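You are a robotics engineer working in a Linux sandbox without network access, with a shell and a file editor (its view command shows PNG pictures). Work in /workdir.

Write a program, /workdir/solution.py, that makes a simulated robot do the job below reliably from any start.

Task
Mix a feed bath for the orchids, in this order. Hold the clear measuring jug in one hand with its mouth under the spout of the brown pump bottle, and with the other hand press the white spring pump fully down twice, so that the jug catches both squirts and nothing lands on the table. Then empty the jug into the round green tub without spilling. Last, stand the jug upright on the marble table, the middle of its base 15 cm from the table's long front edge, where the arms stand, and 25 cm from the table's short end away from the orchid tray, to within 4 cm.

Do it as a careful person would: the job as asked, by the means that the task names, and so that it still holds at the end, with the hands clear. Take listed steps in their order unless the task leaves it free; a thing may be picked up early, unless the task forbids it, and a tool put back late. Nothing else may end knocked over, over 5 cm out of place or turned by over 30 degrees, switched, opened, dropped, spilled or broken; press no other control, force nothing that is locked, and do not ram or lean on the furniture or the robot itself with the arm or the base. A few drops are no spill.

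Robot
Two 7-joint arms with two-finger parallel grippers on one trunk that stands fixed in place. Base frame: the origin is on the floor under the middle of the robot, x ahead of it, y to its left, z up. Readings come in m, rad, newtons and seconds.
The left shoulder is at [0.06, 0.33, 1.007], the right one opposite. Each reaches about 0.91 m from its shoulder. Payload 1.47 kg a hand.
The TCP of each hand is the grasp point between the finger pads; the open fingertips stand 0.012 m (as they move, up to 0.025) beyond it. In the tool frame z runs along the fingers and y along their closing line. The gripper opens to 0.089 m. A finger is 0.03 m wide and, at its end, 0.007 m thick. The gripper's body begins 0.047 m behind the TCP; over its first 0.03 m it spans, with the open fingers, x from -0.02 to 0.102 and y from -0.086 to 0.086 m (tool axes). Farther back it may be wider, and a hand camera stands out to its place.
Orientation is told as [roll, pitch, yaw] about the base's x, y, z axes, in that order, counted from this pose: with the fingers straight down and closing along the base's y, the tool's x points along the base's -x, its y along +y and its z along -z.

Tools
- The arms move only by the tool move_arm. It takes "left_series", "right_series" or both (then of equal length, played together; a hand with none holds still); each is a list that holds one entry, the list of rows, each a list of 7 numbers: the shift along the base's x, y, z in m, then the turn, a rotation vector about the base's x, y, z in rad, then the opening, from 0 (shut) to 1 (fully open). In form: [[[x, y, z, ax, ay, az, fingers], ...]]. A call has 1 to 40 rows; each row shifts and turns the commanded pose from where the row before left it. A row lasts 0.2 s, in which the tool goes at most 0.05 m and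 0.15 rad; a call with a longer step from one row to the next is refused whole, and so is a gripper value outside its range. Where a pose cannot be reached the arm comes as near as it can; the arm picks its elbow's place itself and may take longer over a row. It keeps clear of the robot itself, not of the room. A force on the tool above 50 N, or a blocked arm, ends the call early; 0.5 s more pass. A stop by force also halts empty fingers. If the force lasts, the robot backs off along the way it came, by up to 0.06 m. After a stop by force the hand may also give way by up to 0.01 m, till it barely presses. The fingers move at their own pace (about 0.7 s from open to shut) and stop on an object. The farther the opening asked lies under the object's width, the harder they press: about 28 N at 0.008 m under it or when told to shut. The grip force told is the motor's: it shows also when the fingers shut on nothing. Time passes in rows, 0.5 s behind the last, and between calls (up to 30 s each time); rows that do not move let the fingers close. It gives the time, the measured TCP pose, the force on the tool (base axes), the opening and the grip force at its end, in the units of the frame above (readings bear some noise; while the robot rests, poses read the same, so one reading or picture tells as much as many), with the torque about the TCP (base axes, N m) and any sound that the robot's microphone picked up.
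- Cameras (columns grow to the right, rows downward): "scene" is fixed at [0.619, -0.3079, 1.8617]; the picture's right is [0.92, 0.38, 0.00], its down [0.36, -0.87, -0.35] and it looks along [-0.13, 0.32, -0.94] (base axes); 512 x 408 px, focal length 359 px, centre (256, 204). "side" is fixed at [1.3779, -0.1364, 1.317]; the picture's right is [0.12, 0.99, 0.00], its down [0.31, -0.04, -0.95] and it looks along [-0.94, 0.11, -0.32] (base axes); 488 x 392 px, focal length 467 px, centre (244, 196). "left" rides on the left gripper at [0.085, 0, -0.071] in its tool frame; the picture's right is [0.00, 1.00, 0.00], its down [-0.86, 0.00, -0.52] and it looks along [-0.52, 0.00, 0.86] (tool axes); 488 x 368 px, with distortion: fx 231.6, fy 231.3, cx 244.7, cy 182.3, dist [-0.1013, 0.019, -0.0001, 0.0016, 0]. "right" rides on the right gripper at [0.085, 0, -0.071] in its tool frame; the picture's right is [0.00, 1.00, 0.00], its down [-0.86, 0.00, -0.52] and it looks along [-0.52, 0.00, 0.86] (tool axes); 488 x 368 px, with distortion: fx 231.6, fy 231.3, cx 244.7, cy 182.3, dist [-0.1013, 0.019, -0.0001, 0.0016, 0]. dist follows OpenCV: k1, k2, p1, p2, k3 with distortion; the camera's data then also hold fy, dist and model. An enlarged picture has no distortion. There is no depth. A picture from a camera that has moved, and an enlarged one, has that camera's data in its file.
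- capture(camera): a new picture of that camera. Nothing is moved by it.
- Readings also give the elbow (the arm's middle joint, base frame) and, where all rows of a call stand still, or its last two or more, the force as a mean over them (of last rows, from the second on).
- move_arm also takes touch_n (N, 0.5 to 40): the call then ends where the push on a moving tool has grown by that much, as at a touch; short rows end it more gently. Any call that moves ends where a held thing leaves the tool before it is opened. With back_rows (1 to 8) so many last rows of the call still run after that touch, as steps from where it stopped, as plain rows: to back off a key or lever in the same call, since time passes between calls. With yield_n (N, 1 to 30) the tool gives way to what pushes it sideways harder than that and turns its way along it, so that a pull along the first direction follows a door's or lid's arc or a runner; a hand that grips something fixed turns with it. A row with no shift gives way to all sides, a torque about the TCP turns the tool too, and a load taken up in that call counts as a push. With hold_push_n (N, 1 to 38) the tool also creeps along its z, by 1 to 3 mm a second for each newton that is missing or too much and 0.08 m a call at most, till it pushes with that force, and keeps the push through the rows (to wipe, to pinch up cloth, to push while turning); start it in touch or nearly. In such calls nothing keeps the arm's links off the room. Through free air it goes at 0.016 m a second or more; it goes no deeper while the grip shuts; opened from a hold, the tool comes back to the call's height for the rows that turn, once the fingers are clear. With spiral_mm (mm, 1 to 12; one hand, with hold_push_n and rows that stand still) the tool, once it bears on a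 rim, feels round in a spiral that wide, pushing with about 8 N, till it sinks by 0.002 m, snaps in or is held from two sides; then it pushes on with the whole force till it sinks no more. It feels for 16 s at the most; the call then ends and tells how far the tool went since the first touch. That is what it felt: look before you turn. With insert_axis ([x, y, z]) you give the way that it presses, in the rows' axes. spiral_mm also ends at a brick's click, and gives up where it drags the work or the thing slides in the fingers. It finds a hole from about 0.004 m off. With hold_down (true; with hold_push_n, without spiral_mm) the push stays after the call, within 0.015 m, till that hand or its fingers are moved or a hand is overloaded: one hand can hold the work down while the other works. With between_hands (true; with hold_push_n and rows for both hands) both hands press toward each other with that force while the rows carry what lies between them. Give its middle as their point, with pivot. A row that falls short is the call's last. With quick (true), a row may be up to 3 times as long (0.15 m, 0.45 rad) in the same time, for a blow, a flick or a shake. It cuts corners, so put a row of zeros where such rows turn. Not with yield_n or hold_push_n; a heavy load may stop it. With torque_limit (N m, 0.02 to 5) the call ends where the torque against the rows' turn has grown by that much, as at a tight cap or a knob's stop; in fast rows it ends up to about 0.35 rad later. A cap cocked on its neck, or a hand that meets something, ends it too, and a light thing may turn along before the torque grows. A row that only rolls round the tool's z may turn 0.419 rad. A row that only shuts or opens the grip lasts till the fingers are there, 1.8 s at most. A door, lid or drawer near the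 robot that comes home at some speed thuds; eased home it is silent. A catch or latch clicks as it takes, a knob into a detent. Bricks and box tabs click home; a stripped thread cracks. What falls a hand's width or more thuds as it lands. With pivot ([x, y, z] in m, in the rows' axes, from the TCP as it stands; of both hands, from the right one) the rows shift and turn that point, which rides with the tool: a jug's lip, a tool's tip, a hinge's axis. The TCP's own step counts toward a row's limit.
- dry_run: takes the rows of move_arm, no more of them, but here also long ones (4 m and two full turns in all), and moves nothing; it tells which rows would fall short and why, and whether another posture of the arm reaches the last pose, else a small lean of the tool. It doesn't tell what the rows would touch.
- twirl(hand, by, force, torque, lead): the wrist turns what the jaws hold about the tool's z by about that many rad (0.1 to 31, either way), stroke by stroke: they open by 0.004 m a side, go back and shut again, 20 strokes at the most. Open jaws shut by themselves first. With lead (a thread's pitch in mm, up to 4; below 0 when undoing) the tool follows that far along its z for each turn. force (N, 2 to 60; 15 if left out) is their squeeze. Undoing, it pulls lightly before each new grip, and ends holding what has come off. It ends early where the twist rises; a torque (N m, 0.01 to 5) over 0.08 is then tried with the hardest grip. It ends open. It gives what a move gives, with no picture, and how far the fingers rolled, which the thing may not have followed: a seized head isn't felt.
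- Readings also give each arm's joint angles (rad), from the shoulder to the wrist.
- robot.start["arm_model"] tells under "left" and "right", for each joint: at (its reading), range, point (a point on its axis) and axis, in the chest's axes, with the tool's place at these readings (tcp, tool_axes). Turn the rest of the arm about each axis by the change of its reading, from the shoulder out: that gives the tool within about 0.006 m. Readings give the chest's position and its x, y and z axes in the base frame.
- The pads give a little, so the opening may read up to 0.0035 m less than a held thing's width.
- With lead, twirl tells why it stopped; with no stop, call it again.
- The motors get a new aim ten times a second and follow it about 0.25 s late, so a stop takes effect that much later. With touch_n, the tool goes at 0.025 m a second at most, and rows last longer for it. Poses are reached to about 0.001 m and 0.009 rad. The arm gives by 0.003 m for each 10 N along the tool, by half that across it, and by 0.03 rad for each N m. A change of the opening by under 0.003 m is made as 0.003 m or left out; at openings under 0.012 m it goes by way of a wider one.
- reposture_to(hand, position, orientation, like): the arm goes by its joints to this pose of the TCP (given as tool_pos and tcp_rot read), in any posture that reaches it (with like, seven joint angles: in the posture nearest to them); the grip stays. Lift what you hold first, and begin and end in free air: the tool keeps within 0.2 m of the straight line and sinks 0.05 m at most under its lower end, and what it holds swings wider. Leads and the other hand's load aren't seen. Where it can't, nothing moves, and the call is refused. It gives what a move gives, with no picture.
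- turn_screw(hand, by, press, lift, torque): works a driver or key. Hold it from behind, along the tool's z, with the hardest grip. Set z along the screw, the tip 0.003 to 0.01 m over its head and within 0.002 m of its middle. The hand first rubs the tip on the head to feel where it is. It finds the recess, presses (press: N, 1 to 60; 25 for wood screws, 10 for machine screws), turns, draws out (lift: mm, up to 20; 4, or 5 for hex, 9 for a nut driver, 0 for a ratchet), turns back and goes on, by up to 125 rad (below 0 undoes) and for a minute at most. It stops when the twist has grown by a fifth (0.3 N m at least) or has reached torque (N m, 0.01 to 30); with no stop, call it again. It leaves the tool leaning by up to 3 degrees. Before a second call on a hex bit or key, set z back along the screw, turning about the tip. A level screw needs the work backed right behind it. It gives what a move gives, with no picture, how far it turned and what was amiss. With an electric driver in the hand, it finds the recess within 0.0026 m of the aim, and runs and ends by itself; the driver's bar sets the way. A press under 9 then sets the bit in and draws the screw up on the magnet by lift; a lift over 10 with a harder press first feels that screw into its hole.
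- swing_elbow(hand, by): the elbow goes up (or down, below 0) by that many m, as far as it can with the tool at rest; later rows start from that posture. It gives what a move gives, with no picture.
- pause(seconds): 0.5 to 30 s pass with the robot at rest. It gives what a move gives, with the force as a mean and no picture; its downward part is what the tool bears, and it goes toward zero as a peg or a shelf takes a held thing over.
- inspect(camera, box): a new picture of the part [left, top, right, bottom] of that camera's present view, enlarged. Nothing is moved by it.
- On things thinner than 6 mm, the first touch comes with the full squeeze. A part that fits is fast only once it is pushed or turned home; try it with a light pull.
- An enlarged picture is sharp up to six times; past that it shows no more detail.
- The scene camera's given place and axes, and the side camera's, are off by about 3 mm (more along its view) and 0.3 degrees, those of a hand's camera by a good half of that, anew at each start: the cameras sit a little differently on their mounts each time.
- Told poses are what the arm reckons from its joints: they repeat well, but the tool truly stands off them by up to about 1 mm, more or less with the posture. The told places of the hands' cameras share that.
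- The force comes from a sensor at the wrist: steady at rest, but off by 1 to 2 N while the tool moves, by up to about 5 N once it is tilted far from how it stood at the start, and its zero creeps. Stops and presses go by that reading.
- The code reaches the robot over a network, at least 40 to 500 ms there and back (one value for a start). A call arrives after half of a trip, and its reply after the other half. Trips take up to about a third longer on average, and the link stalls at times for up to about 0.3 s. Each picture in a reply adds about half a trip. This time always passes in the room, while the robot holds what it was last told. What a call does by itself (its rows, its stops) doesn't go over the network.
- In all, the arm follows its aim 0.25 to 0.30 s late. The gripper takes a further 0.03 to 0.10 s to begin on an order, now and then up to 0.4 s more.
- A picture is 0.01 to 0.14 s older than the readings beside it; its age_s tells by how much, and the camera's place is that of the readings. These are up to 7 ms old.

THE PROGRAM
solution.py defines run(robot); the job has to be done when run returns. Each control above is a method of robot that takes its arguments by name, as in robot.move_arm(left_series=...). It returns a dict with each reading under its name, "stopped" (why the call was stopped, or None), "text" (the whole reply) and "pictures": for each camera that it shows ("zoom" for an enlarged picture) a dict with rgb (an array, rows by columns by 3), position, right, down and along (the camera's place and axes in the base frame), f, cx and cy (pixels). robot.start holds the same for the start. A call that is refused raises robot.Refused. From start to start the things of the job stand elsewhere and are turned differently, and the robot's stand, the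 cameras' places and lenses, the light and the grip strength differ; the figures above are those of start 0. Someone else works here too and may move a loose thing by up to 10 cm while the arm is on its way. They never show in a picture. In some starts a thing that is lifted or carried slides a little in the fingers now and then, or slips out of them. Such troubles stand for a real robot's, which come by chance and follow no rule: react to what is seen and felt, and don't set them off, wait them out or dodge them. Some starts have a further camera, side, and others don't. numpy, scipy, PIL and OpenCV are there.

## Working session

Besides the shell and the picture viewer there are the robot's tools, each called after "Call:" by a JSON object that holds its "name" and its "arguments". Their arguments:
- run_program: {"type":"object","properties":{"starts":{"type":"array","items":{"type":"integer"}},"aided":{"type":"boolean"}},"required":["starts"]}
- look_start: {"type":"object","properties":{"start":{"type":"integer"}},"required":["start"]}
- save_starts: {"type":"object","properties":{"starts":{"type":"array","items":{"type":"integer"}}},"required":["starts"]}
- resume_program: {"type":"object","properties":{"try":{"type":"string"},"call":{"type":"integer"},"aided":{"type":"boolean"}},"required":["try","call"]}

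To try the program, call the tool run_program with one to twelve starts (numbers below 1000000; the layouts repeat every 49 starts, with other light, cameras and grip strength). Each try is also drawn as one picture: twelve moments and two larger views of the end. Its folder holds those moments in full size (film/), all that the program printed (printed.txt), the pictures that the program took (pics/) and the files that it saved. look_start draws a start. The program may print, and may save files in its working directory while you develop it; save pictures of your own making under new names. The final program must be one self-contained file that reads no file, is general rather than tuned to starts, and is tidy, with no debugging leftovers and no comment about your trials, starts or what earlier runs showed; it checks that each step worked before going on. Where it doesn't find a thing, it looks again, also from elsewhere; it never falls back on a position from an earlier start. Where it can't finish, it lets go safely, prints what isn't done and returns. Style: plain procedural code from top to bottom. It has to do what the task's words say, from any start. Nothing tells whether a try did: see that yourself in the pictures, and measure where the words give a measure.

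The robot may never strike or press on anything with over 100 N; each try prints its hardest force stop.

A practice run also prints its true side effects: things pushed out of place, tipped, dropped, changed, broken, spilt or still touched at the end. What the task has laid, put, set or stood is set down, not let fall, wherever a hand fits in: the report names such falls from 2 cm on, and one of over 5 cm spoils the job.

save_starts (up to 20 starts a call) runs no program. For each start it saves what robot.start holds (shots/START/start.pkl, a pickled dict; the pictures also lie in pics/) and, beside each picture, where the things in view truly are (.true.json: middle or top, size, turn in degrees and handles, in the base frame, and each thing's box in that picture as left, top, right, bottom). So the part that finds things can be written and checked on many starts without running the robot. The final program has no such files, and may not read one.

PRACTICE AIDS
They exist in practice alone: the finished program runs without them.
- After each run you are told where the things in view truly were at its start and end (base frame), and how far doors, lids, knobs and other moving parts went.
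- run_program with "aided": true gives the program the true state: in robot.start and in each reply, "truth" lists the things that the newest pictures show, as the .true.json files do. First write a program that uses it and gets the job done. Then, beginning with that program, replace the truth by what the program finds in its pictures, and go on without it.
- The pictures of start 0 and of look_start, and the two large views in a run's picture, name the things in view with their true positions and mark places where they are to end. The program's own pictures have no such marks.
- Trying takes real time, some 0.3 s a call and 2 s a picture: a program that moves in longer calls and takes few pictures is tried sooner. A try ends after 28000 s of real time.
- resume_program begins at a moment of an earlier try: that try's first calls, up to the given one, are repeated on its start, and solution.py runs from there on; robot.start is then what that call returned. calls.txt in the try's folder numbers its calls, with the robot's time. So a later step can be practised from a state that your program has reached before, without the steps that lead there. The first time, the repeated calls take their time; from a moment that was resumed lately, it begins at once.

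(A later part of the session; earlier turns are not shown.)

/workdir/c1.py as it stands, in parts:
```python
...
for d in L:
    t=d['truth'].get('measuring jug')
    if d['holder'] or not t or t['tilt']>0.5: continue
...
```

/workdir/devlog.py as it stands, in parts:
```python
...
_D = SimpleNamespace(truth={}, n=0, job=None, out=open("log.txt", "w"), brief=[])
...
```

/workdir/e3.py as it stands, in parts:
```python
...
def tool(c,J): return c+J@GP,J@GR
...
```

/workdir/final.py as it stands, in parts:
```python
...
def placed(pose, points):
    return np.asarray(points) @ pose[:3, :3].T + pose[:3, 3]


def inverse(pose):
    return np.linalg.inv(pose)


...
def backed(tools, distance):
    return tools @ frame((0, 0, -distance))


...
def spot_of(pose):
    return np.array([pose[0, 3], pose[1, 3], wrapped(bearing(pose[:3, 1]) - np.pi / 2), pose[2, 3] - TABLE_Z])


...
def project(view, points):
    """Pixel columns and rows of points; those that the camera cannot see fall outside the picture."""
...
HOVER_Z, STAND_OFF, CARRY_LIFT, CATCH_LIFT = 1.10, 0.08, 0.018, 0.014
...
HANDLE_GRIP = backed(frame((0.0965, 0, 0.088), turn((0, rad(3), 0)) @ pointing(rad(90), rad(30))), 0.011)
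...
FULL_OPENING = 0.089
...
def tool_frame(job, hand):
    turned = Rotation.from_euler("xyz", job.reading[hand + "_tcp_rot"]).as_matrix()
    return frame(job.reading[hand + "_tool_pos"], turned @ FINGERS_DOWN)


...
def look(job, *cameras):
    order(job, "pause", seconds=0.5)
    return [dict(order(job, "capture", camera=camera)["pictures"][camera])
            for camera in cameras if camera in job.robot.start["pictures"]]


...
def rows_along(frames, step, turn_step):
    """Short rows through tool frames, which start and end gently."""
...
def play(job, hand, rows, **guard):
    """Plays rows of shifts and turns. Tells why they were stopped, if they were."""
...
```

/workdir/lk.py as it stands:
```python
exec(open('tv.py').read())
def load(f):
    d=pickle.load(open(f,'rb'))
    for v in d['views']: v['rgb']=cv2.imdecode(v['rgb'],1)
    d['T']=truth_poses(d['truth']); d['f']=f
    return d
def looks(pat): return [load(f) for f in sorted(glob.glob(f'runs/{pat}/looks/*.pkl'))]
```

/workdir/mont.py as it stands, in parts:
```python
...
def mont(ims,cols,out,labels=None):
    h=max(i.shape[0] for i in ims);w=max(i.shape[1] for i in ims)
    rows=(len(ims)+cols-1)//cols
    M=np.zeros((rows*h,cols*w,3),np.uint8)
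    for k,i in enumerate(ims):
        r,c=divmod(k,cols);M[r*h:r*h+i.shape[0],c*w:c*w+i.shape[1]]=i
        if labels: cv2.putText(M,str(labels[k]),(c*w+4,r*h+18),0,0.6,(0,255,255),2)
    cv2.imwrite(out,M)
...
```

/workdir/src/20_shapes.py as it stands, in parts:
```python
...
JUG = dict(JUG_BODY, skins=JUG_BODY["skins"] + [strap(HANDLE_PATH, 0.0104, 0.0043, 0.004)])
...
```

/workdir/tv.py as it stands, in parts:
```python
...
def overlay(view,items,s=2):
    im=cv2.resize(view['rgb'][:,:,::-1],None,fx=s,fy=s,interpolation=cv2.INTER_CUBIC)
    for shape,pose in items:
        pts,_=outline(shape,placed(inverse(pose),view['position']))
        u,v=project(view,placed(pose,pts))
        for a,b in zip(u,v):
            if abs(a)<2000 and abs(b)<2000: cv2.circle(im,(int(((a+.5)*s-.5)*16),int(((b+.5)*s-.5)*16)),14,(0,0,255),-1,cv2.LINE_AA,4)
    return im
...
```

```bash
cd /workdir && sed -n '/empty_jug/,$p' runs/014_start8/log.txt | head -50 | cut -c1-330; sed -n '1,40p' runs/014_start8/log.txt | grep -v withdraw | cut -c1-220
```

```text
[65 t=114.9] empty_jug
[66 t=116.7]   move r [0.6463, -0.1662, 1.1008] q [ 0.21  0.08  0.05  1.75  0.06  0.83 -0.14] F [-0.1, 0.1, -0.2] T [0.0, -0.02, 0.0] w 0.0889 0.1
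[67 t=120.6]   repo r [0.3598, -0.3003, 1.27] q [-0.37 -0.48 -0.24  1.99 -2.13 -1.38  1.71] F [0.5, 0.4, -0.3] T [0.0, 0.01, 0.01] w 0.0889 0.0
[72 t=121.9]   hold jug (0.575,-0.163,-143,z12,tilt3) err(10,-3,-1) true z14 tilt1.0 m [0.65, 0.53] slide [ 2.2 -7.7  4.7] [2.3 1.1 1.1] 
[72 t=121.9]   again tub (0.584,0.060,0,z-0,tilt0) err(-2,3,0) true z0 tilt0.0 m [0.02, 0.67, 0.81, 0.84] 
[73 t=121.9]   dry every row is in reach
[73 t=121.9] carry [ 0.513 -0.112 -1.959  0.02 ]
[74 t=129.1]   move l [0.4666, -0.1983, 0.8936] q [ 2.02  1.04 -1.05  1.96  0.94 -0.12  0.18] F [0.3, 0.3, -4.0] T [-0.34, 0.22, -0.05] w 0.0101 28.1
[79 t=130.4]   hold jug (0.527,-0.112,-114,z14,tilt4) err(12,1,-2) true z18 tilt0.0 m [0.72, 0.5] slide [ 3.8 -4.3  8.7] [ 3.4  1.  -1.2] UPDATED
[79 t=130.4]   again tub (0.584,0.059,-0,z-0,tilt0) err(-2,2,-0) true z0 tilt0.0 m [0.08, 0.45, 0.81, 0.79] 
[79 t=130.4] tilt -1.9591151599700014 0 40 0.06
[80 t=137.4]   move l [0.4903, -0.1329, 1.0321] q [ 1.09  0.17 -0.2   2.28  0.25 -0.41  0.61] F [0.2, 0.3, -4.4] T [-0.2, 0.09, -0.05] w 0.0101 28.0
[85 t=138.7]   hold jug (0.499,-0.128,-117,z106,tilt40) err(-21,-45,-4) true z60 tilt41.0 m [0.69, 0.47] slide [ 4.2 -2.4 11.4] [-1.8  0.7 -3.4] 
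[85 t=138.7]   again tub (0.583,0.063,-0,z-0,tilt0) err(-3,6,-0) true z0 tilt0.0 m [-0.0, 0.15, 0.75, 0.75] 
[85 t=138.7] tilt -1.9591151599700014 40 105.0 0.025
[86 t=148.8]   move l [0.5247, -0.0435, 1.0783] q [ 0.5   0.18 -0.09  2.32 -0.72 -0.86  1.72] F [0.4, 0.4, -3.0] T [0.04, 0.04, -0.09] w 0.0101 27.6
[87 t=156.5]   move l [0.5637, 0.0525, 1.0814] q [ 0.25  0.43 -0.08  2.24 -0.79 -1.37  2.13] F [0.1, 0.2, -1.5] T [0.1, 0.0, -0.03] w 0.0101 27.7
[88 t=160.2]   pause [0.08, 0.25, -1.4] [0.1, 0.39, -0.08]
[88 t=160.2] tilt -1.9591151599700014 105.0 0 0.07
[89 t=169.1]   move l [0.4612, -0.1977, 0.9021] q [ 2.1   1.09 -1.16  1.94  1.07  0.07  0.11] F [0.4, 0.4, -1.3] T [-0.14, 0.14, -0.07] w 0.0101 28.2
[90 t=173.6]   repo r [0.3796, -0.4997, 1.2398] q [-0.47 -0.61 -0.28  2.02  0.5   1.39 -1.13] F [0.6, -0.1, -0.6] T [0.03, 0.02, 0.03] w 0.0889 0.2
[93 t=174.9]   hold jug (0.505,-0.107,-113,z17,tilt4) err(-0,4,-1) true z17 tilt6.0 m [0.66, 0.4] slide [ 3.9 -1.7 10.2] [-0.6  0.9 -2.6] 
[93 t=174.9] carry [ 0.58  -0.358 -2.843  0.018]
[94 t=182.4]   move l [0.4797, -0.3743, 0.9004] q [ 0.67  1.    0.45  1.34 -0.43 -0.07 -0.09] F [0.1, 0.7, -1.3] T [-0.05, 0.16, -0.04] w 0.0101 28.1
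[97 t=183.7]   hold jug (0.575,-0.358,-164,z16,tilt2) err(0,-5,-1) true z16 tilt6.0 m [0.66, 0.49] slide [ 1.9 -3.5  7.5] [ 2.  -0.7 -1.9] 
[97 t=183.7] carry [ 0.58  -0.358 -2.843  0.018]
[98 t=186.2]   move l [0.4797, -0.3741, 0.9002] q [ 0.67  0.99  0.45  1.34 -0.43 -0.07 -0.09] F [0.0, 0.7, -1.3] T [-0.05, 0.16, -0.03] w 0.0101 27.5
[98 t=186.2] stand_jug
[99 t=189.5]   move l [0.48, -0.374, 0.881] q [ 0.69  1.03  0.42  1.33 -0.43 -0.12 -0.1 ] F [-0.2, -0.2, -0.4] T [-0.12, 0.03, -0.05] w 0.0101 28.4 stopped in row 13 (left hand): the force on the tool changed by as much as was asked; the commanded pose now lies on the row's line, as far along as the tool go
[100 t=191.0]   move l [0.4798, -0.374, 0.8807] q [ 0.69  1.03  0.42  1.33 -0.42 -0.11 -0.09] F [-0.3, 0.6, -0.1] T [-0.02, 0.0, 0.05] w 0.0213 0.1
[100 t=191.0] withdraw left
[101 t=193.2]   move l [0.458, -0.311, 0.925] q [ 0.56  0.75  0.46  1.71 -0.44 -0.2  -0.05] F [0.4, 0.5, -0.7] T [-0.01, 0.05, -0.03] w 0.0213 0.1
[102 t=196.0]   move l [0.4568, -0.3109, 1.1306] q [ 1.04  0.41 -0.04  1.73 -0.04 -0.26  0.05] F [0.2, 0.2, 0.2] T [0.0, 0.03, -0.03] w 0.0213 0.0 heard: thud
[102 t=196.0] withdraw left
[102 t=196.0] withdraw right
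[102 t=196.0] survey
[103 t=197.9]   move l [0.4569, -0.3109, 1.1301] q [ 1.04  0.41 -0.04  1.73 -0.04 -0.26  0.05] F [0.2, 0.5, 0.1] T [-0.02, 0.02, -0.06] w 0.0889 0.1
[104 t=201.2]   repo l [0.4001, 0.2397, 1.2102] q [ 0.28 -0.86  0.04  2.3  -0.12  1.06  0.24] F [0.4, 0.3, 0.3] T [-0.04, 0.07, -0.03] w 0.0889 0.1
[105 t=202.4]   move r [0.3802, -0.5002, 1.2399] q [-0.47 -0.61 -0.28  2.01  0.5   1.39 -1.13] F [-0.2, -0.1, -0.7] T [0.04, -0.08, 0.0] w 0.0889 0.1
[106 t=205.0]   repo r [0.3999, -0.2692, 1.2102] q [ 0.19 -0.89  0.03  2.31 -0.09  1.06  0.18] F [0.0, 0.5, -0.1] T [-0.03, -0.01, -0.04] w 0.0889 0.0
[109 t=206.3]   table [ 0.433 -0.608  0.004  0.   ] m=1.00
[109 t=206.3]   find jug (0.553,0.049,151,z0,tilt0) err(278,-71,179) true z-780 tilt0.0 m=0.32 [0.35, 0.28]
[109 t=206.3]   find tub (0.584,0.057,0,z0,tilt0) err(-2,-0,0) true z0 tilt0.0 m=0.80 [0.79, 0.82]
[109 t=206.3]   find bottle (0.681,-0.151,-179,z-0,tilt0) err(1,-1,1) true z0 tilt-0.0 m=0.67 [0.65, 0.69]
[110 t=211.5]   move l [0.4001, 0.2398, 1.2102] q [ 0.28 -0.86  0.04  2.3  -0.12  1.06  0.24] F [0.3, 0.3, 0.5] T [-0.03, 0.08, -0.02] w 0.0889 0.0
[111 t=214.0]   repo l [0.38, 0.4706, 1.2401] q [-0.42 -0.68 -0.24  2.07  0.48  1.36 -1.05] F [0.1, 0.5, 0.3] T [-0.03, 0.03, -0.04] w 0.0889 0.0
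[112 t=215.2]   move r [0.3998, -0.2697, 1.2101] q [ 0.19 -0.89  0.03  2.32 -0.09  1.06  0.18] F [0.3, 0.2, -0.2] T [-0.02, 0.01, -0.03] w 0.0889 0.1
[113 t=217.7]   repo r [0.3796, -0.5002, 1.2397] q [-0.47 -0.61 -0.28  2.01  0.5   1.39 -1.13] F [0.0, 0.0, -0.4] T [0.02, -0.03, -0.01] w 0.0889 0.1
[117 t=219.0]   find jug (0.597,0.111,-171,z0,tilt0) err(322,-9,-143) true z-780 tilt0.0 m=0.23 [0.22, 0.13, 0.35]
[118 t=222.6]   move l [0.3799, 0.4701, 1.2398] q [-0.42 -0.68 -0.24  2.07  0.48  1.36 -1.05] F [0.3, 0.5, 0.1] T [-0.04, 0.05, -0.05] w 0.0889 0.1
[0 t=0] survey
[1 t=1.1]   move l [0.4581, 0.0651, 1.2142] q [ 0.31  0.16  0.33  1.13 -0.05  1.86 -2.52] F [0.1, 0.0, 0.0] T [-0.01, 0.01, 0.0] w 0.0889 0.1
[2 t=5.2]   repo l [0.4003, 0.2398, 1.21] q [ 0.27 -0.86  0.04  2.3  -0.11  1.05  0.24] F [0.1, 0.6, 0.4] T [-0.06, 0.04, -0.06] w 0.0889 0.1
[3 t=6.5]   move r [0.3131, -0.2352, 1.2426] q [ 1.2  -0.6  -0.43  1.67 -0.26  2.01 -2.42] F [-0.1, 0.1, -0.3] T [-0.03, -0.01, 0.0] w 0.0889 0.2
[4 t=10.4]   repo r [0.4003, -0.2706, 1.2103] q [ 0.18 -0.88  0.04  2.31 -0.09  1.06  0.18] F [0.2, 0.2, -0.3] T [-0.03, 0.0, -0.02] w 0.0889 0.0
[7 t=11.7]   table [ 0.43  -0.608  0.     0.   ] m=0.95
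[7 t=11.7]   find jug (0.510,-0.233,177,z-0,tilt0) err(-0,-1,1) true z0 tilt0.0 m=0.72 [0.73, 0.71]
[7 t=11.7]   find tub (0.584,0.057,-0,z0,tilt0) err(-2,0,-0) true z0 tilt0.0 m=0.80 [0.78, 0.82]
[7 t=11.7]   find bottle (0.680,-0.151,-180,z0,tilt0) err(0,-1,0) true z0 tilt-0.0 m=0.66 [0.64, 0.69]
[7 t=11.7] handle_cost 0.47903185185903385
[7 t=11.7] take left 0.027
[8 t=18.0]   repo r [0.3798, -0.5002, 1.2402] q [-0.46 -0.61 -0.28  2.01  0.5   1.39 -1.13] F [-0.1, -0.4, -0.1] T [0.05, -0.02, 0.04] w 0.0889 0.1
[9 t=20.6]   repo l [0.4161, -0.1489, 1.1298] q [ 0.85 -0.07  0.08  2.37 -0.02 -0.42  0.02] F [0.2, 0.5, 0.1] T [0.0, 0.02, -0.07] w 0.0889 0.1
[12 t=21.9]   again jug (0.510,-0.234,175,z-0,tilt0) err(-0,-2,-1) true z0 tilt0.0 m [0.6, 0.61] 
[13 t=26.5]   move l [0.4186, -0.1463, 0.9139] q [ 0.66  0.65 -0.18  1.83 -1.52 -0.98  0.74] F [-0.2, 0.7, -0.3] T [-0.07, -0.01, 0.04] w 0.0262 0.1
[16 t=27.8]   again jug (0.513,-0.232,176,z-0,tilt0) err(3,-0,0) true z0 tilt0.0 m [0.72, 0.52] 
[17 t=30.3]   move l [0.4181, -0.1779, 0.8959] q [ 0.69  0.7  -0.15  1.78 -1.45 -0.91  0.73] F [0.5, 0.5, -0.1] T [-0.06, 0.04, -0.03] w 0.0262 0.0
[20 t=31.6]   again jug (0.511,-0.234,175,z-0,tilt0) err(1,-1,-1) true z0 tilt0.0 m [0.64, 0.53] 
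[21 t=34.0]   force left [-0.08, 0.71, -0.15]
[22 t=36.5]   move l [0.4162, -0.204, 0.8806] q [ 0.72  0.8  -0.15  1.67 -1.45 -0.91  0.76] F [-0.1, 0.5, 0.2] T [0.0, 0.0, 0.02] w 0.0262 0.1
[23 t=38.0]   move l [0.4164, -0.2038, 0.8802] q [ 0.72  0.8  -0.15  1.67 -1.45 -0.91  0.76] F [0.1, 0.5, 0.2] T [-0.01, 0.01, 0.0] w 0.0185 0.0
[24 t=39.8]   move l [0.415, -0.2155, 0.8736] q [ 0.74  0.82 -0.13  1.66 -1.41 -0.88  0.73] F [-0.4, 1.4, 0.1] T [-0.08, -0.03, 0.08] w 0.0185 0.0
[25 t=41.3]   move l [0.4149, -0.2153, 0.8731] q [ 0.73  0.82 -0.13  1.66 -1.42 -0.89  0.74] F [0.0, 0.4, -0.3] T [-0.04, 0.24, 0.01] w 0.0101 27.8
[26 t=43.1]   move l [0.4154, -0.2157, 0.8914] q [ 0.74  0.79 -0.14  1.63 -1.49 -0.88  0.83] F [-0.3, 0.4, -4.3] T [0.01, 0.35, 0.04] w 0.0101 28.0
[27 t=44.4]   force left [-0.24, 0.45, -4.27]
[27 t=44.4] hold_under_spout
[28 t=45.7]   move r [0.3802, -0.5, 1.2399] q [-0.46 -0.61 -0.28  2.01  0.5   1.39 -1.12] F [0.3, -0.2, 0.0] T [0.03, 0.03, 0.03] w 0.0889 0.0
[29 t=48.0]   repo r [0.588, -0.1868, 1.1524] q [ 0.23 -0.13  0.02  1.83  0.08  0.95 -0.15] F [0.1, -0.1, -0.3] T [0.04, -0.02, 0.02] w 0.0889 0.2
[32 t=49.2]   again bottle (0.679,-0.153,-180,z0,tilt0) err(-1,-3,0) true z0 tilt-0.0 m [0.04, 0.84] 
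[32 t=49.2]   hold jug (0.514,-0.242,176,z16,tilt2) err(3,-7,-0) true z17 tilt1.0 m [0.63, 0.62] slide [ 1.5 -7.1  3.5] [1.9 0.8 1.1] 
[32 t=49.2] carry [ 0.565 -0.157 -2.512  0.014]
[33 t=56.0]   move l [0.4818, -0.2072, 0.8877] q [ 1.19  0.65 -0.4   2.06 -0.25 -0.62  0.33] F [0.5, 0.5, -3.9] T [-0.19, 0.37, -0.09] w 0.0101 28.0
[36 t=57.2]   again bottle (0.680,-0.152,-179,z0,tilt0) err(0,-2,1) true z0 tilt-0.0 m [0.04, 0.82] 
[36 t=57.2]   hold jug (0.568,-0.162,-143,z14,tilt1) err(1,-2,-1) true z14 tilt1.0 m [0.62, 0.71] slide [-0.7 -4.5  0.4] [ 0.8 -0.3  1. ] 
[36 t=57.2] press_pump
[37 t=60.3]   move r [0.5882, -0.1868, 1.1522] q [ 0.23 -0.13  0.02  1.83  0.08  0.95 -0.15] F [0.7, -0.1, 0.2] T [0.01, 0.1, 0.02] w 0.0 22.5
[38 t=62.4]   move r [0.6809, -0.1512, 1.0634] q [ 0.24  0.22  0.03  1.68  0.05  0.76 -0.12] F [0.6, -0.1, -0.3] T [0.02, 0.05, 0.02] w 0.0 22.7
[39 t=64.2]   move r [0.6814, -0.1521, 1.0242] q [ 0.24  0.24  0.04  1.76  0.07  0.66 -0.14] F [0.2, 0.4, -0.4] T [-0.05, 0.01, -0.01] w 0.0 22.8
```

View /workdir/runs/014_start8/film.png

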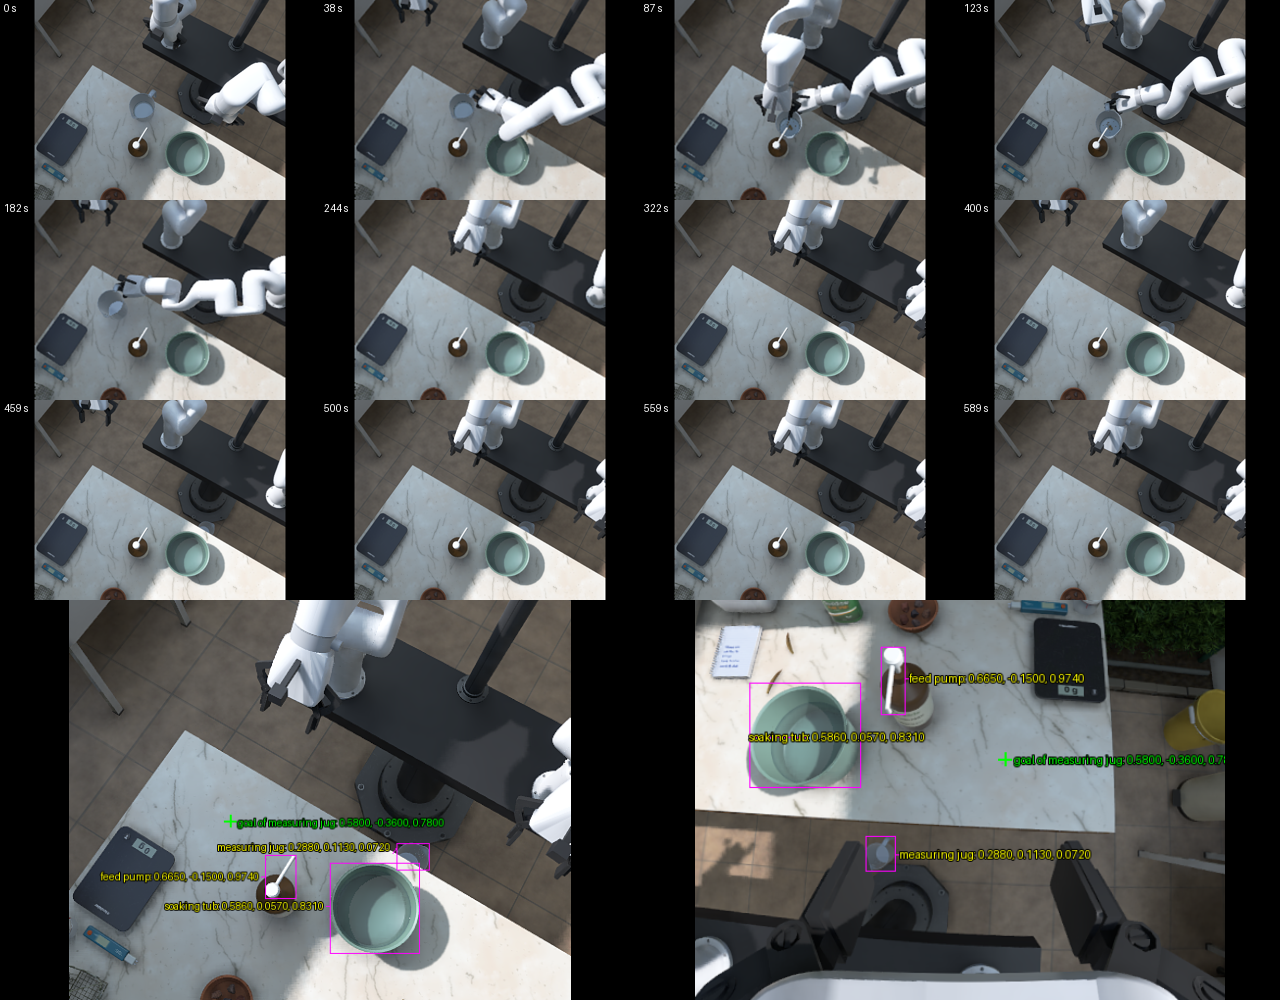

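```bash
cd /workdir && cat > c4.py <<'E'
exec(open('lk.py').read())
L=[d for d in looks(sys.argv[1]) if d['holder']]
ims=[];names=[]
for d in L:
    t=d['truth']['measuring jug'];tool=d['tools'][d['holder']];J=tool@inverse(HANDLE_GRIP)
    print(d['n'],'centre',placed(inverse(J),t['centre'])*1e3,'handle',placed(inverse(J),t['handles'][0])*1e3,'tilt',t['tilt'],'planned tilt',np.degrees(np.arccos(J[2,2])).round(1),'yaw',t['yaw'],np.degrees(spot_of(J)[2]).round(1))
    ims.append(overlay(d['views'][d['cams'].index(d['holder'])],[(JUG,J)],1));names.append(str(d['n']))
if len(sys.argv)>2: mont(ims,3,'v/z.png',names)
E
python c4.py 014_start8 1; python c4.py 014_start7; ls runs/014_start8/film
```

```text
32 centre [15.261  1.759 73.378] handle [95.388  3.892 80.384] tilt 1 planned tilt 0.4 yaw 176.0 174.9
36 centre [14.91   2.676 73.561] handle [95.473  4.384 79.867] tilt 1 planned tilt 0.5 yaw -142.0 -143.7
53 centre [15.109  2.779 73.661] handle [95.672  4.487 79.967] tilt 1 planned tilt 0.5 yaw -142.0 -143.7
72 centre [15.915  2.189 73.769] handle [95.671  4.487 80.067] tilt 1 planned tilt 0.5 yaw -142.0 -143.7
79 centre [15.374  1.479 70.551] handle [96.151  2.443 77.492] tilt 0 planned tilt 0.0 yaw -112.0 -112.5
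85 centre [14.895  2.441 65.696] handle [95.278  0.568 71.525] tilt 41 planned tilt 41.0 yaw -113.0 -113.3
93 centre [15.089  1.48  69.247] handle [95.98  -0.354 75.74 ] tilt 6 planned tilt 3.7 yaw -112.0 -110.9
97 centre [14.74   0.578 68.962] handle [95.481 -0.893 74.694] tilt 6 planned tilt 3.5 yaw -163.0 -161.9
64 centre [15.55   2.584 72.93 ] handle [95.611  3.973 79.737] tilt 0 planned tilt 0.2 yaw -138.0 -139.6
68 centre [15.458  1.804 70.998] handle [96.029  1.206 77.633] tilt 1 planned tilt 0.5 yaw -150.0 -149.8
85 centre [15.487  1.821 71.039] handle [96.062  1.292 77.633] tilt 1 planned tilt 0.5 yaw -150.0 -149.9
104 centre [15.351  1.785 71.038] handle [95.925  1.256 77.633] tilt 1 planned tilt 0.5 yaw -150.0 -149.9
111 centre [16.292  1.561 70.564] handle [96.086  2.075 77.745] tilt 0 planned tilt 0.3 yaw -105.0 -105.6
117 centre [15.411  1.41  71.199] handle [96.459  1.998 77.596] tilt 39 planned tilt 40.0 yaw -105.0 -105.6
125 centre [15.802  0.514 73.512] handle [95.502 -1.68  79.086] tilt 0 planned tilt 0.3 yaw -107.0 -105.9
129 centre [15.369  0.667 70.699] handle [95.975 -1.76  77.827] tilt 1 planned tilt 0.3 yaw -162.0 -161.0
00_0s.png
01_38s.png
02_87s.png
03_123s.png
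04_182s.png
05_244s.png
06_322s.png
07_400s.png
08_459s.png
09_500s.png
10_559s.png
11_589s.png
```

View /workdir/v/z.png

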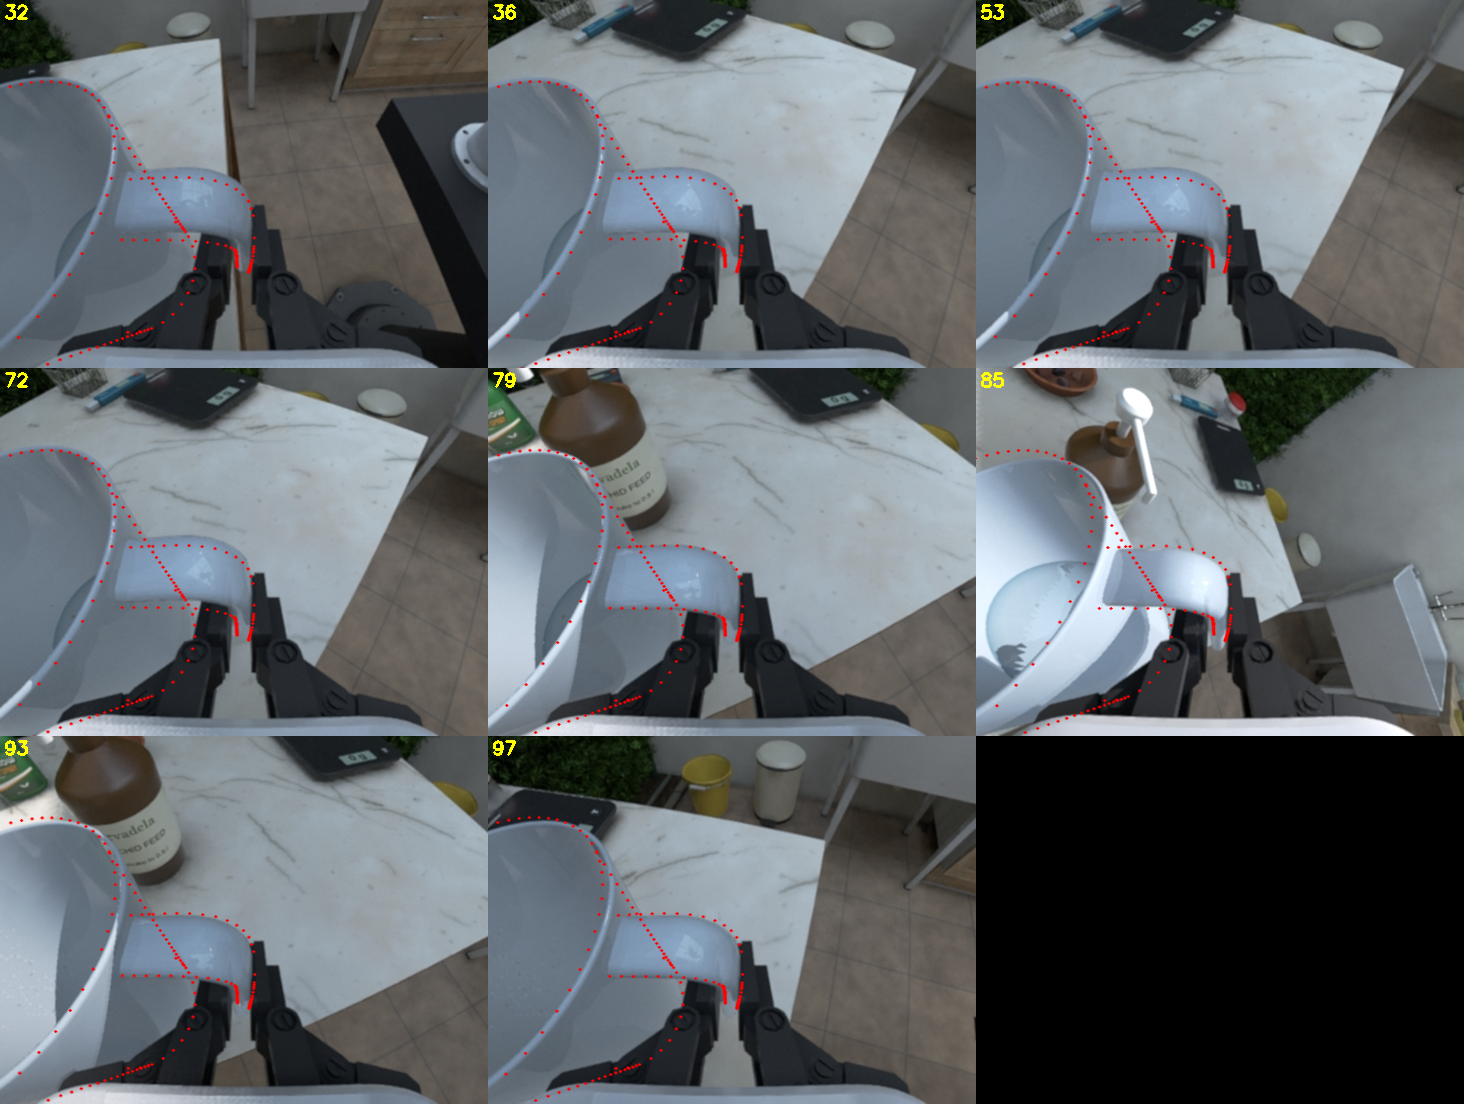

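```bash
cd /workdir && grep -n "" runs/014_start8/calls.txt | sed -n '112,135p' | cut -c1-260
```

```text
112:112 215.2 s move_arm
113:113 217.7 s reposture_to
114:114 219.0 s pause
115:115 219.3 s capture
116:116 219.8 s capture
117:117 220.2 s capture
118:118 222.6 s move_arm
119:119 225.1 s reposture_to
120:120 226.3 s move_arm
121:121 228.8 s reposture_to
122:122 230.1 s pause
123:123 230.4 s capture
124:124 230.8 s capture
125:125 231.3 s capture
126:126 231.7 s capture
127:127 234.5 s move_arm
128:128 235.7 s move_arm
129:129 237.0 s pause
130:130 237.3 s capture
131:131 237.8 s capture
132:132 241.5 s move_arm
133:133 244.0 s reposture_to
134:134 245.2 s move_arm
135:135 247.7 s reposture_to
```

```bash
cd /workdir && cat > e6.py <<'E'

def run(robot):
    job = SimpleNamespace(robot=robot, reading=robot.start, opening=dict(left=0.021, right=FULL_OPENING), holder=None, strokes=0, emptied=False)
    def show():
        look(job, "left", "right"); print(job.reading["left_mean force"] if "left_mean force" in job.reading else "", _D.truth["measuring jug"])
    show()
    ready = backed(tool_frame(job, "left"), STAND_OFF)
    rows = rows_along(np.array([tool_frame(job, "left"), ready]), 0.02, 0.1)
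    print(rows)
    play(job, "left", rows[:3]); show()
    play(job, "left", rows[3:]); show()
E
cat final.py devlog.py e6.py > solution.py
```

```text
(no output)
```

Call:
{"name": "resume_program", "arguments": {"try": "014_start8", "call": 100, "aided": true}}

```text
start 8: the program ran to its end; ended at 198 s after 5 calls; force stops 0; side effects: jug is still touched; picture: runs/015_start8/film.png
truly, at the start (base frame, m): measuring jug middle [0.495, -0.231, 0.852], turned 176.0 degrees; feed pump middle [0.665, -0.15, 0.974], slid to -0.0 (shut 0.0, open 0.013); soaking tub middle [0.586, 0.057, 0.831], turned 175.0 degrees; marble table front strip top [0.565, 0.04, 0.78], turned -90.0 degrees
truly, at the end (base frame, m): measuring jug middle [0.532, -0.319, 0.864], turned -173.0 degrees; feed pump middle [0.665, -0.15, 0.974], slid to -0.0 (shut 0.0, open 0.013); soaking tub middle [0.586, 0.057, 0.831], turned 175.0 degrees; marble table front strip top [0.565, 0.04, 0.78], turned -90.0 degrees; orchid feed bottle middle [0.68, -0.15, 0.861], turned -90.0 degrees; kitchen scale tare button middle [0.749, -0.56, 0.799], slid to -0.0 (shut 0.0, open 0.002); kitchen scale middle [0.835, -0.505, 0.789], turned -90.0 degrees
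truly, parts that move: feed pump slides from 0 (shut) to 13 (open) mm: -0 at the start, -0 to 13 on the way, -0 at the end; plant mister trigger turns from 0 (shut) to 20 (open) degrees: -0 at the start, -0 to -0 on the way, -0 at the end; kitchen scale tare button slides from 0 (shut) to 2 (open) mm: -0 at the start, -0 to -0 on the way, -0 at the end
[-0.18, 0.66, -0.32] {'name': 'measuring jug', 'centre': [0.565, -0.355, 0.854], 'size': [0.173, 0.12, 0.145], 'yaw': -163.0, 'tilt': 1, 'foot_top_z': [0.779, 0.928], 'handles': [[0.488, -0.378, 0.862]], 'n': 1}
[[-0.001  0.003  0.002  0.     0.     0.   ]
 [-0.003  0.009  0.006  0.     0.     0.   ]
 [-0.004  0.012  0.009  0.     0.     0.   ]
 [-0.005  0.013  0.009  0.     0.     0.   ]
 [-0.004  0.012  0.009  0.     0.     0.   ]
 [-0.003  0.009  0.006  0.     0.     0.   ]
 [-0.001  0.003  0.002  0.     0.     0.   ]]
[-0.15, 0.62, -0.31] {'name': 'measuring jug', 'centre': [0.551, -0.35, 0.853], 'size': [0.173, 0.12, 0.145], 'yaw': -168.0, 'tilt': 0, 'foot_top_z': [0.78, 0.926], 'handles': [[0.472, -0.366, 0.86]], 'n': 3}
[-0.32, 0.27, -0.1] {'name': 'measuring jug', 'centre': [0.532, -0.319, 0.864], 'size': [0.173, 0.12, 0.145], 'yaw': -173.0, 'tilt': 12, 'foot_top_z': [0.77, 0.957], 'handles': [[0.455, -0.33, 0.885]], 'n': 5}
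```

```bash
cd /workdir && cat > c5.py <<'E'
exec(open('lk.py').read())
L=looks(sys.argv[1])
ims=[];names=[]
for d in L: ims.append(d['views'][0]['rgb'][:,:,::-1]);names.append(str(d['n']))
for d in L:
    v=d['views'][1];u,w=project(v,d['tools']['left'][:3,3]);u,w=int(u),int(w)
    ims.append(cv2.resize(cv2.copyMakeBorder(v['rgb'],80,80,80,80,0)[w+80-60:w+80+62,u+80-81:u+80+82,::-1],(488,368),interpolation=cv2.INTER_CUBIC));names.append('r')
mont(ims,3,'v/z.png',names)
E
python c5.py 015_start8; cut -c1-250 runs/015_start8/log.txt
```

```text
[2 t=193.7]   move l [0.4707, -0.3487, 0.8981] q [ 0.65  0.91  0.42  1.5  -0.43 -0.16 -0.07] F [0.2, 0.7, -0.8] T [-0.08, 0.04, -0.05] w 0.0213 1.0
[4 t=196.7]   move l [0.4579, -0.3105, 0.9253] q [ 0.56  0.75  0.46  1.72 -0.44 -0.2  -0.05] F [0.0, 0.3, -0.7] T [-0.01, 0.04, 0.0] w 0.0213 0.5Traceback (most recent call last):
  File "/workdir/c5.py", line 4, in <module>
    for d in L: ims.append(d['views'][0]['rgb'][:,:,::-1]);names.append(str(d['n']))
                           ~~~~~~~~~~^^^
IndexError: list index out of range
```

View /workdir/v/z.png

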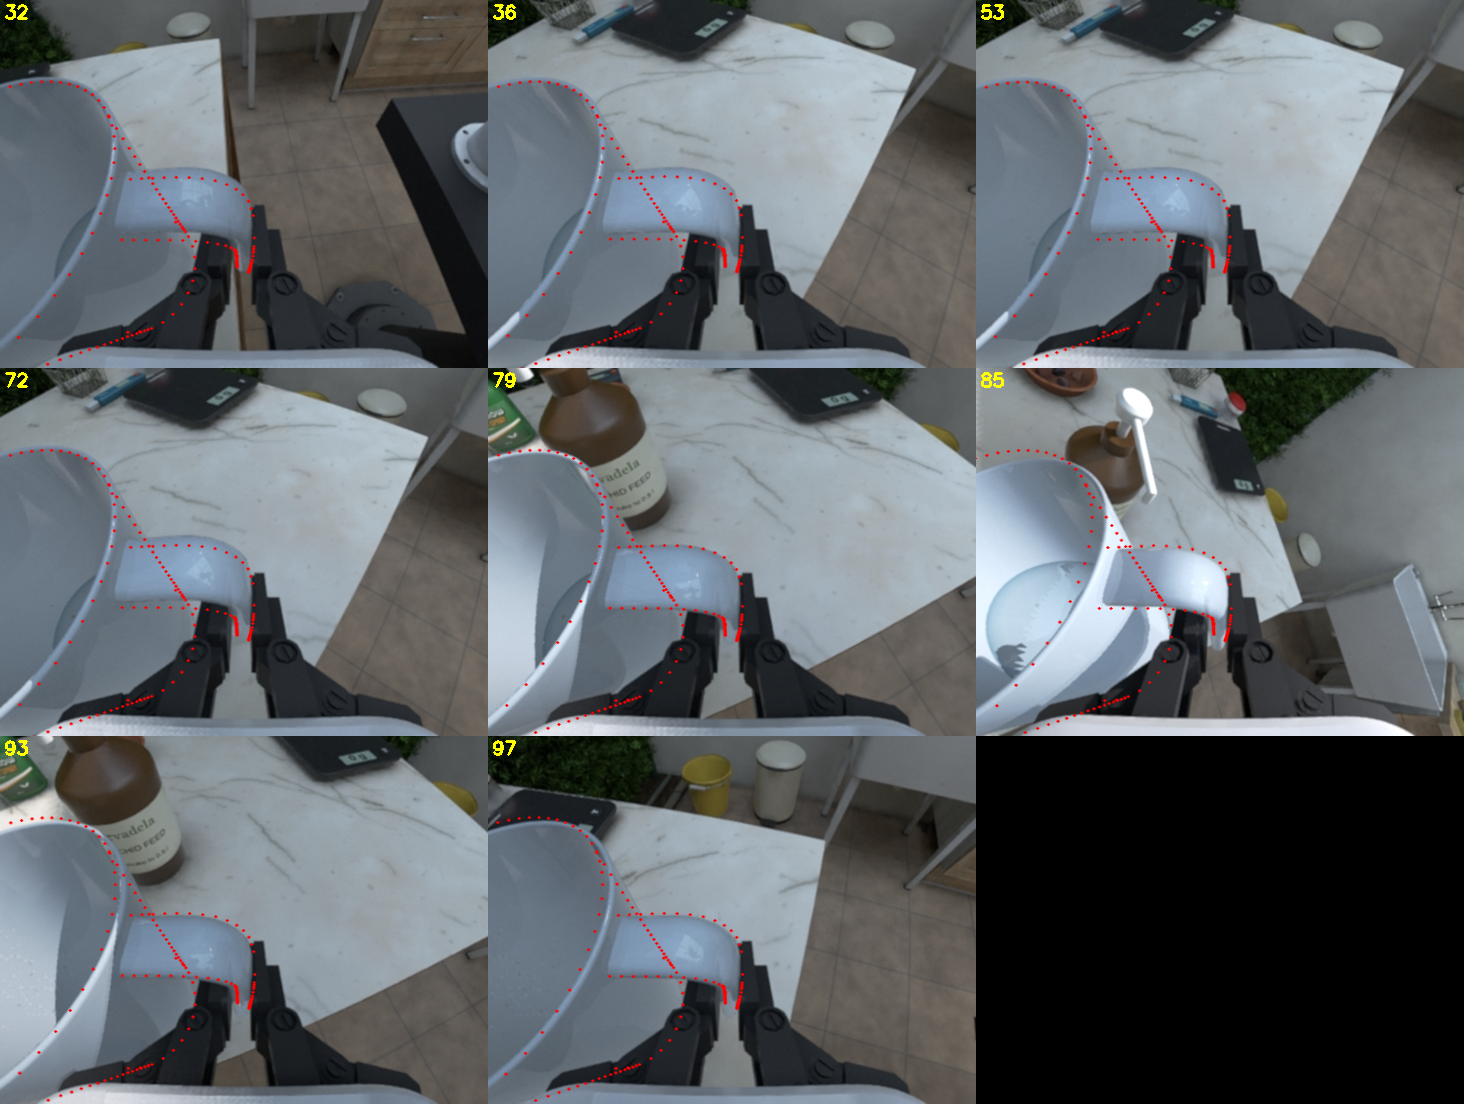

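```bash
cd /workdir && sed -i 's/    def show():/    robot.start["pictures"] = dict.fromkeys(["left", "right", "scene"])\n    def show():/' e6.py && cat final.py devlog.py e6.py > solution.py
```

```text
(no output)
```

Call:
{"name": "resume_program", "arguments": {"try": "014_start8", "call": 100, "aided": true}}

```text
start 8: the program ran to its end; ended at 201 s after 11 calls; force stops 0; side effects: jug is still touched; picture: runs/016_start8/film.png
truly, at the start (base frame, m): measuring jug middle [0.495, -0.231, 0.852], turned 176.0 degrees; feed pump middle [0.665, -0.15, 0.974], slid to -0.0 (shut 0.0, open 0.013); soaking tub middle [0.586, 0.057, 0.831], turned 175.0 degrees; marble table front strip top [0.565, 0.04, 0.78], turned -90.0 degrees
truly, at the end (base frame, m): measuring jug middle [0.533, -0.323, 0.864], turned -176.0 degrees; feed pump middle [0.665, -0.15, 0.974], slid to -0.0 (shut 0.0, open 0.013); soaking tub middle [0.586, 0.057, 0.831], turned 175.0 degrees; orchid feed bottle middle [0.68, -0.15, 0.861], turned -90.0 degrees; kitchen scale tare button middle [0.749, -0.56, 0.799], slid to -0.0 (shut 0.0, open 0.002); kitchen scale middle [0.835, -0.505, 0.789], turned -90.0 degrees
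truly, parts that move: feed pump slides from 0 (shut) to 13 (open) mm: -0 at the start, -0 to -0 on the way, -0 at the end; kitchen scale tare button slides from 0 (shut) to 2 (open) mm: -0 at the start, -0 to -0 on the way, -0 at the end
[-0.18, 0.66, -0.32] {'name': 'measuring jug', 'centre': [0.565, -0.355, 0.854], 'size': [0.173, 0.12, 0.145], 'yaw': -163.0, 'tilt': 1, 'foot_top_z': [0.779, 0.928], 'handles': [[0.488, -0.378, 0.862]], 'n': 3}
[[-0.001  0.003  0.002  0.     0.     0.   ]
 [-0.003  0.009  0.006  0.     0.     0.   ]
 [-0.004  0.012  0.009  0.     0.     0.   ]
 [-0.005  0.013  0.009  0.     0.     0.   ]
 [-0.004  0.012  0.009  0.     0.     0.   ]
 [-0.003  0.009  0.006  0.     0.     0.   ]
 [-0.001  0.003  0.002  0.     0.     0.   ]]
[-0.33, 0.81, -0.49] {'name': 'measuring jug', 'centre': [0.55, -0.348, 0.854], 'size': [0.173, 0.12, 0.145], 'yaw': -170.0, 'tilt': 1, 'foot_top_z': [0.779, 0.929], 'handles': [[0.471, -0.362, 0.863]], 'n': 7}
[-0.35, 0.46, -0.04] {'name': 'measuring jug', 'centre': [0.533, -0.323, 0.864], 'size': [0.173, 0.12, 0.145], 'yaw': -176.0, 'tilt': 13, 'foot_top_z': [0.771, 0.957], 'handles': [[0.455, -0.329, 0.887]], 'n': 11}
```

```bash
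cd /workdir && python c5.py 016_start8
```

```text
(no output)
```

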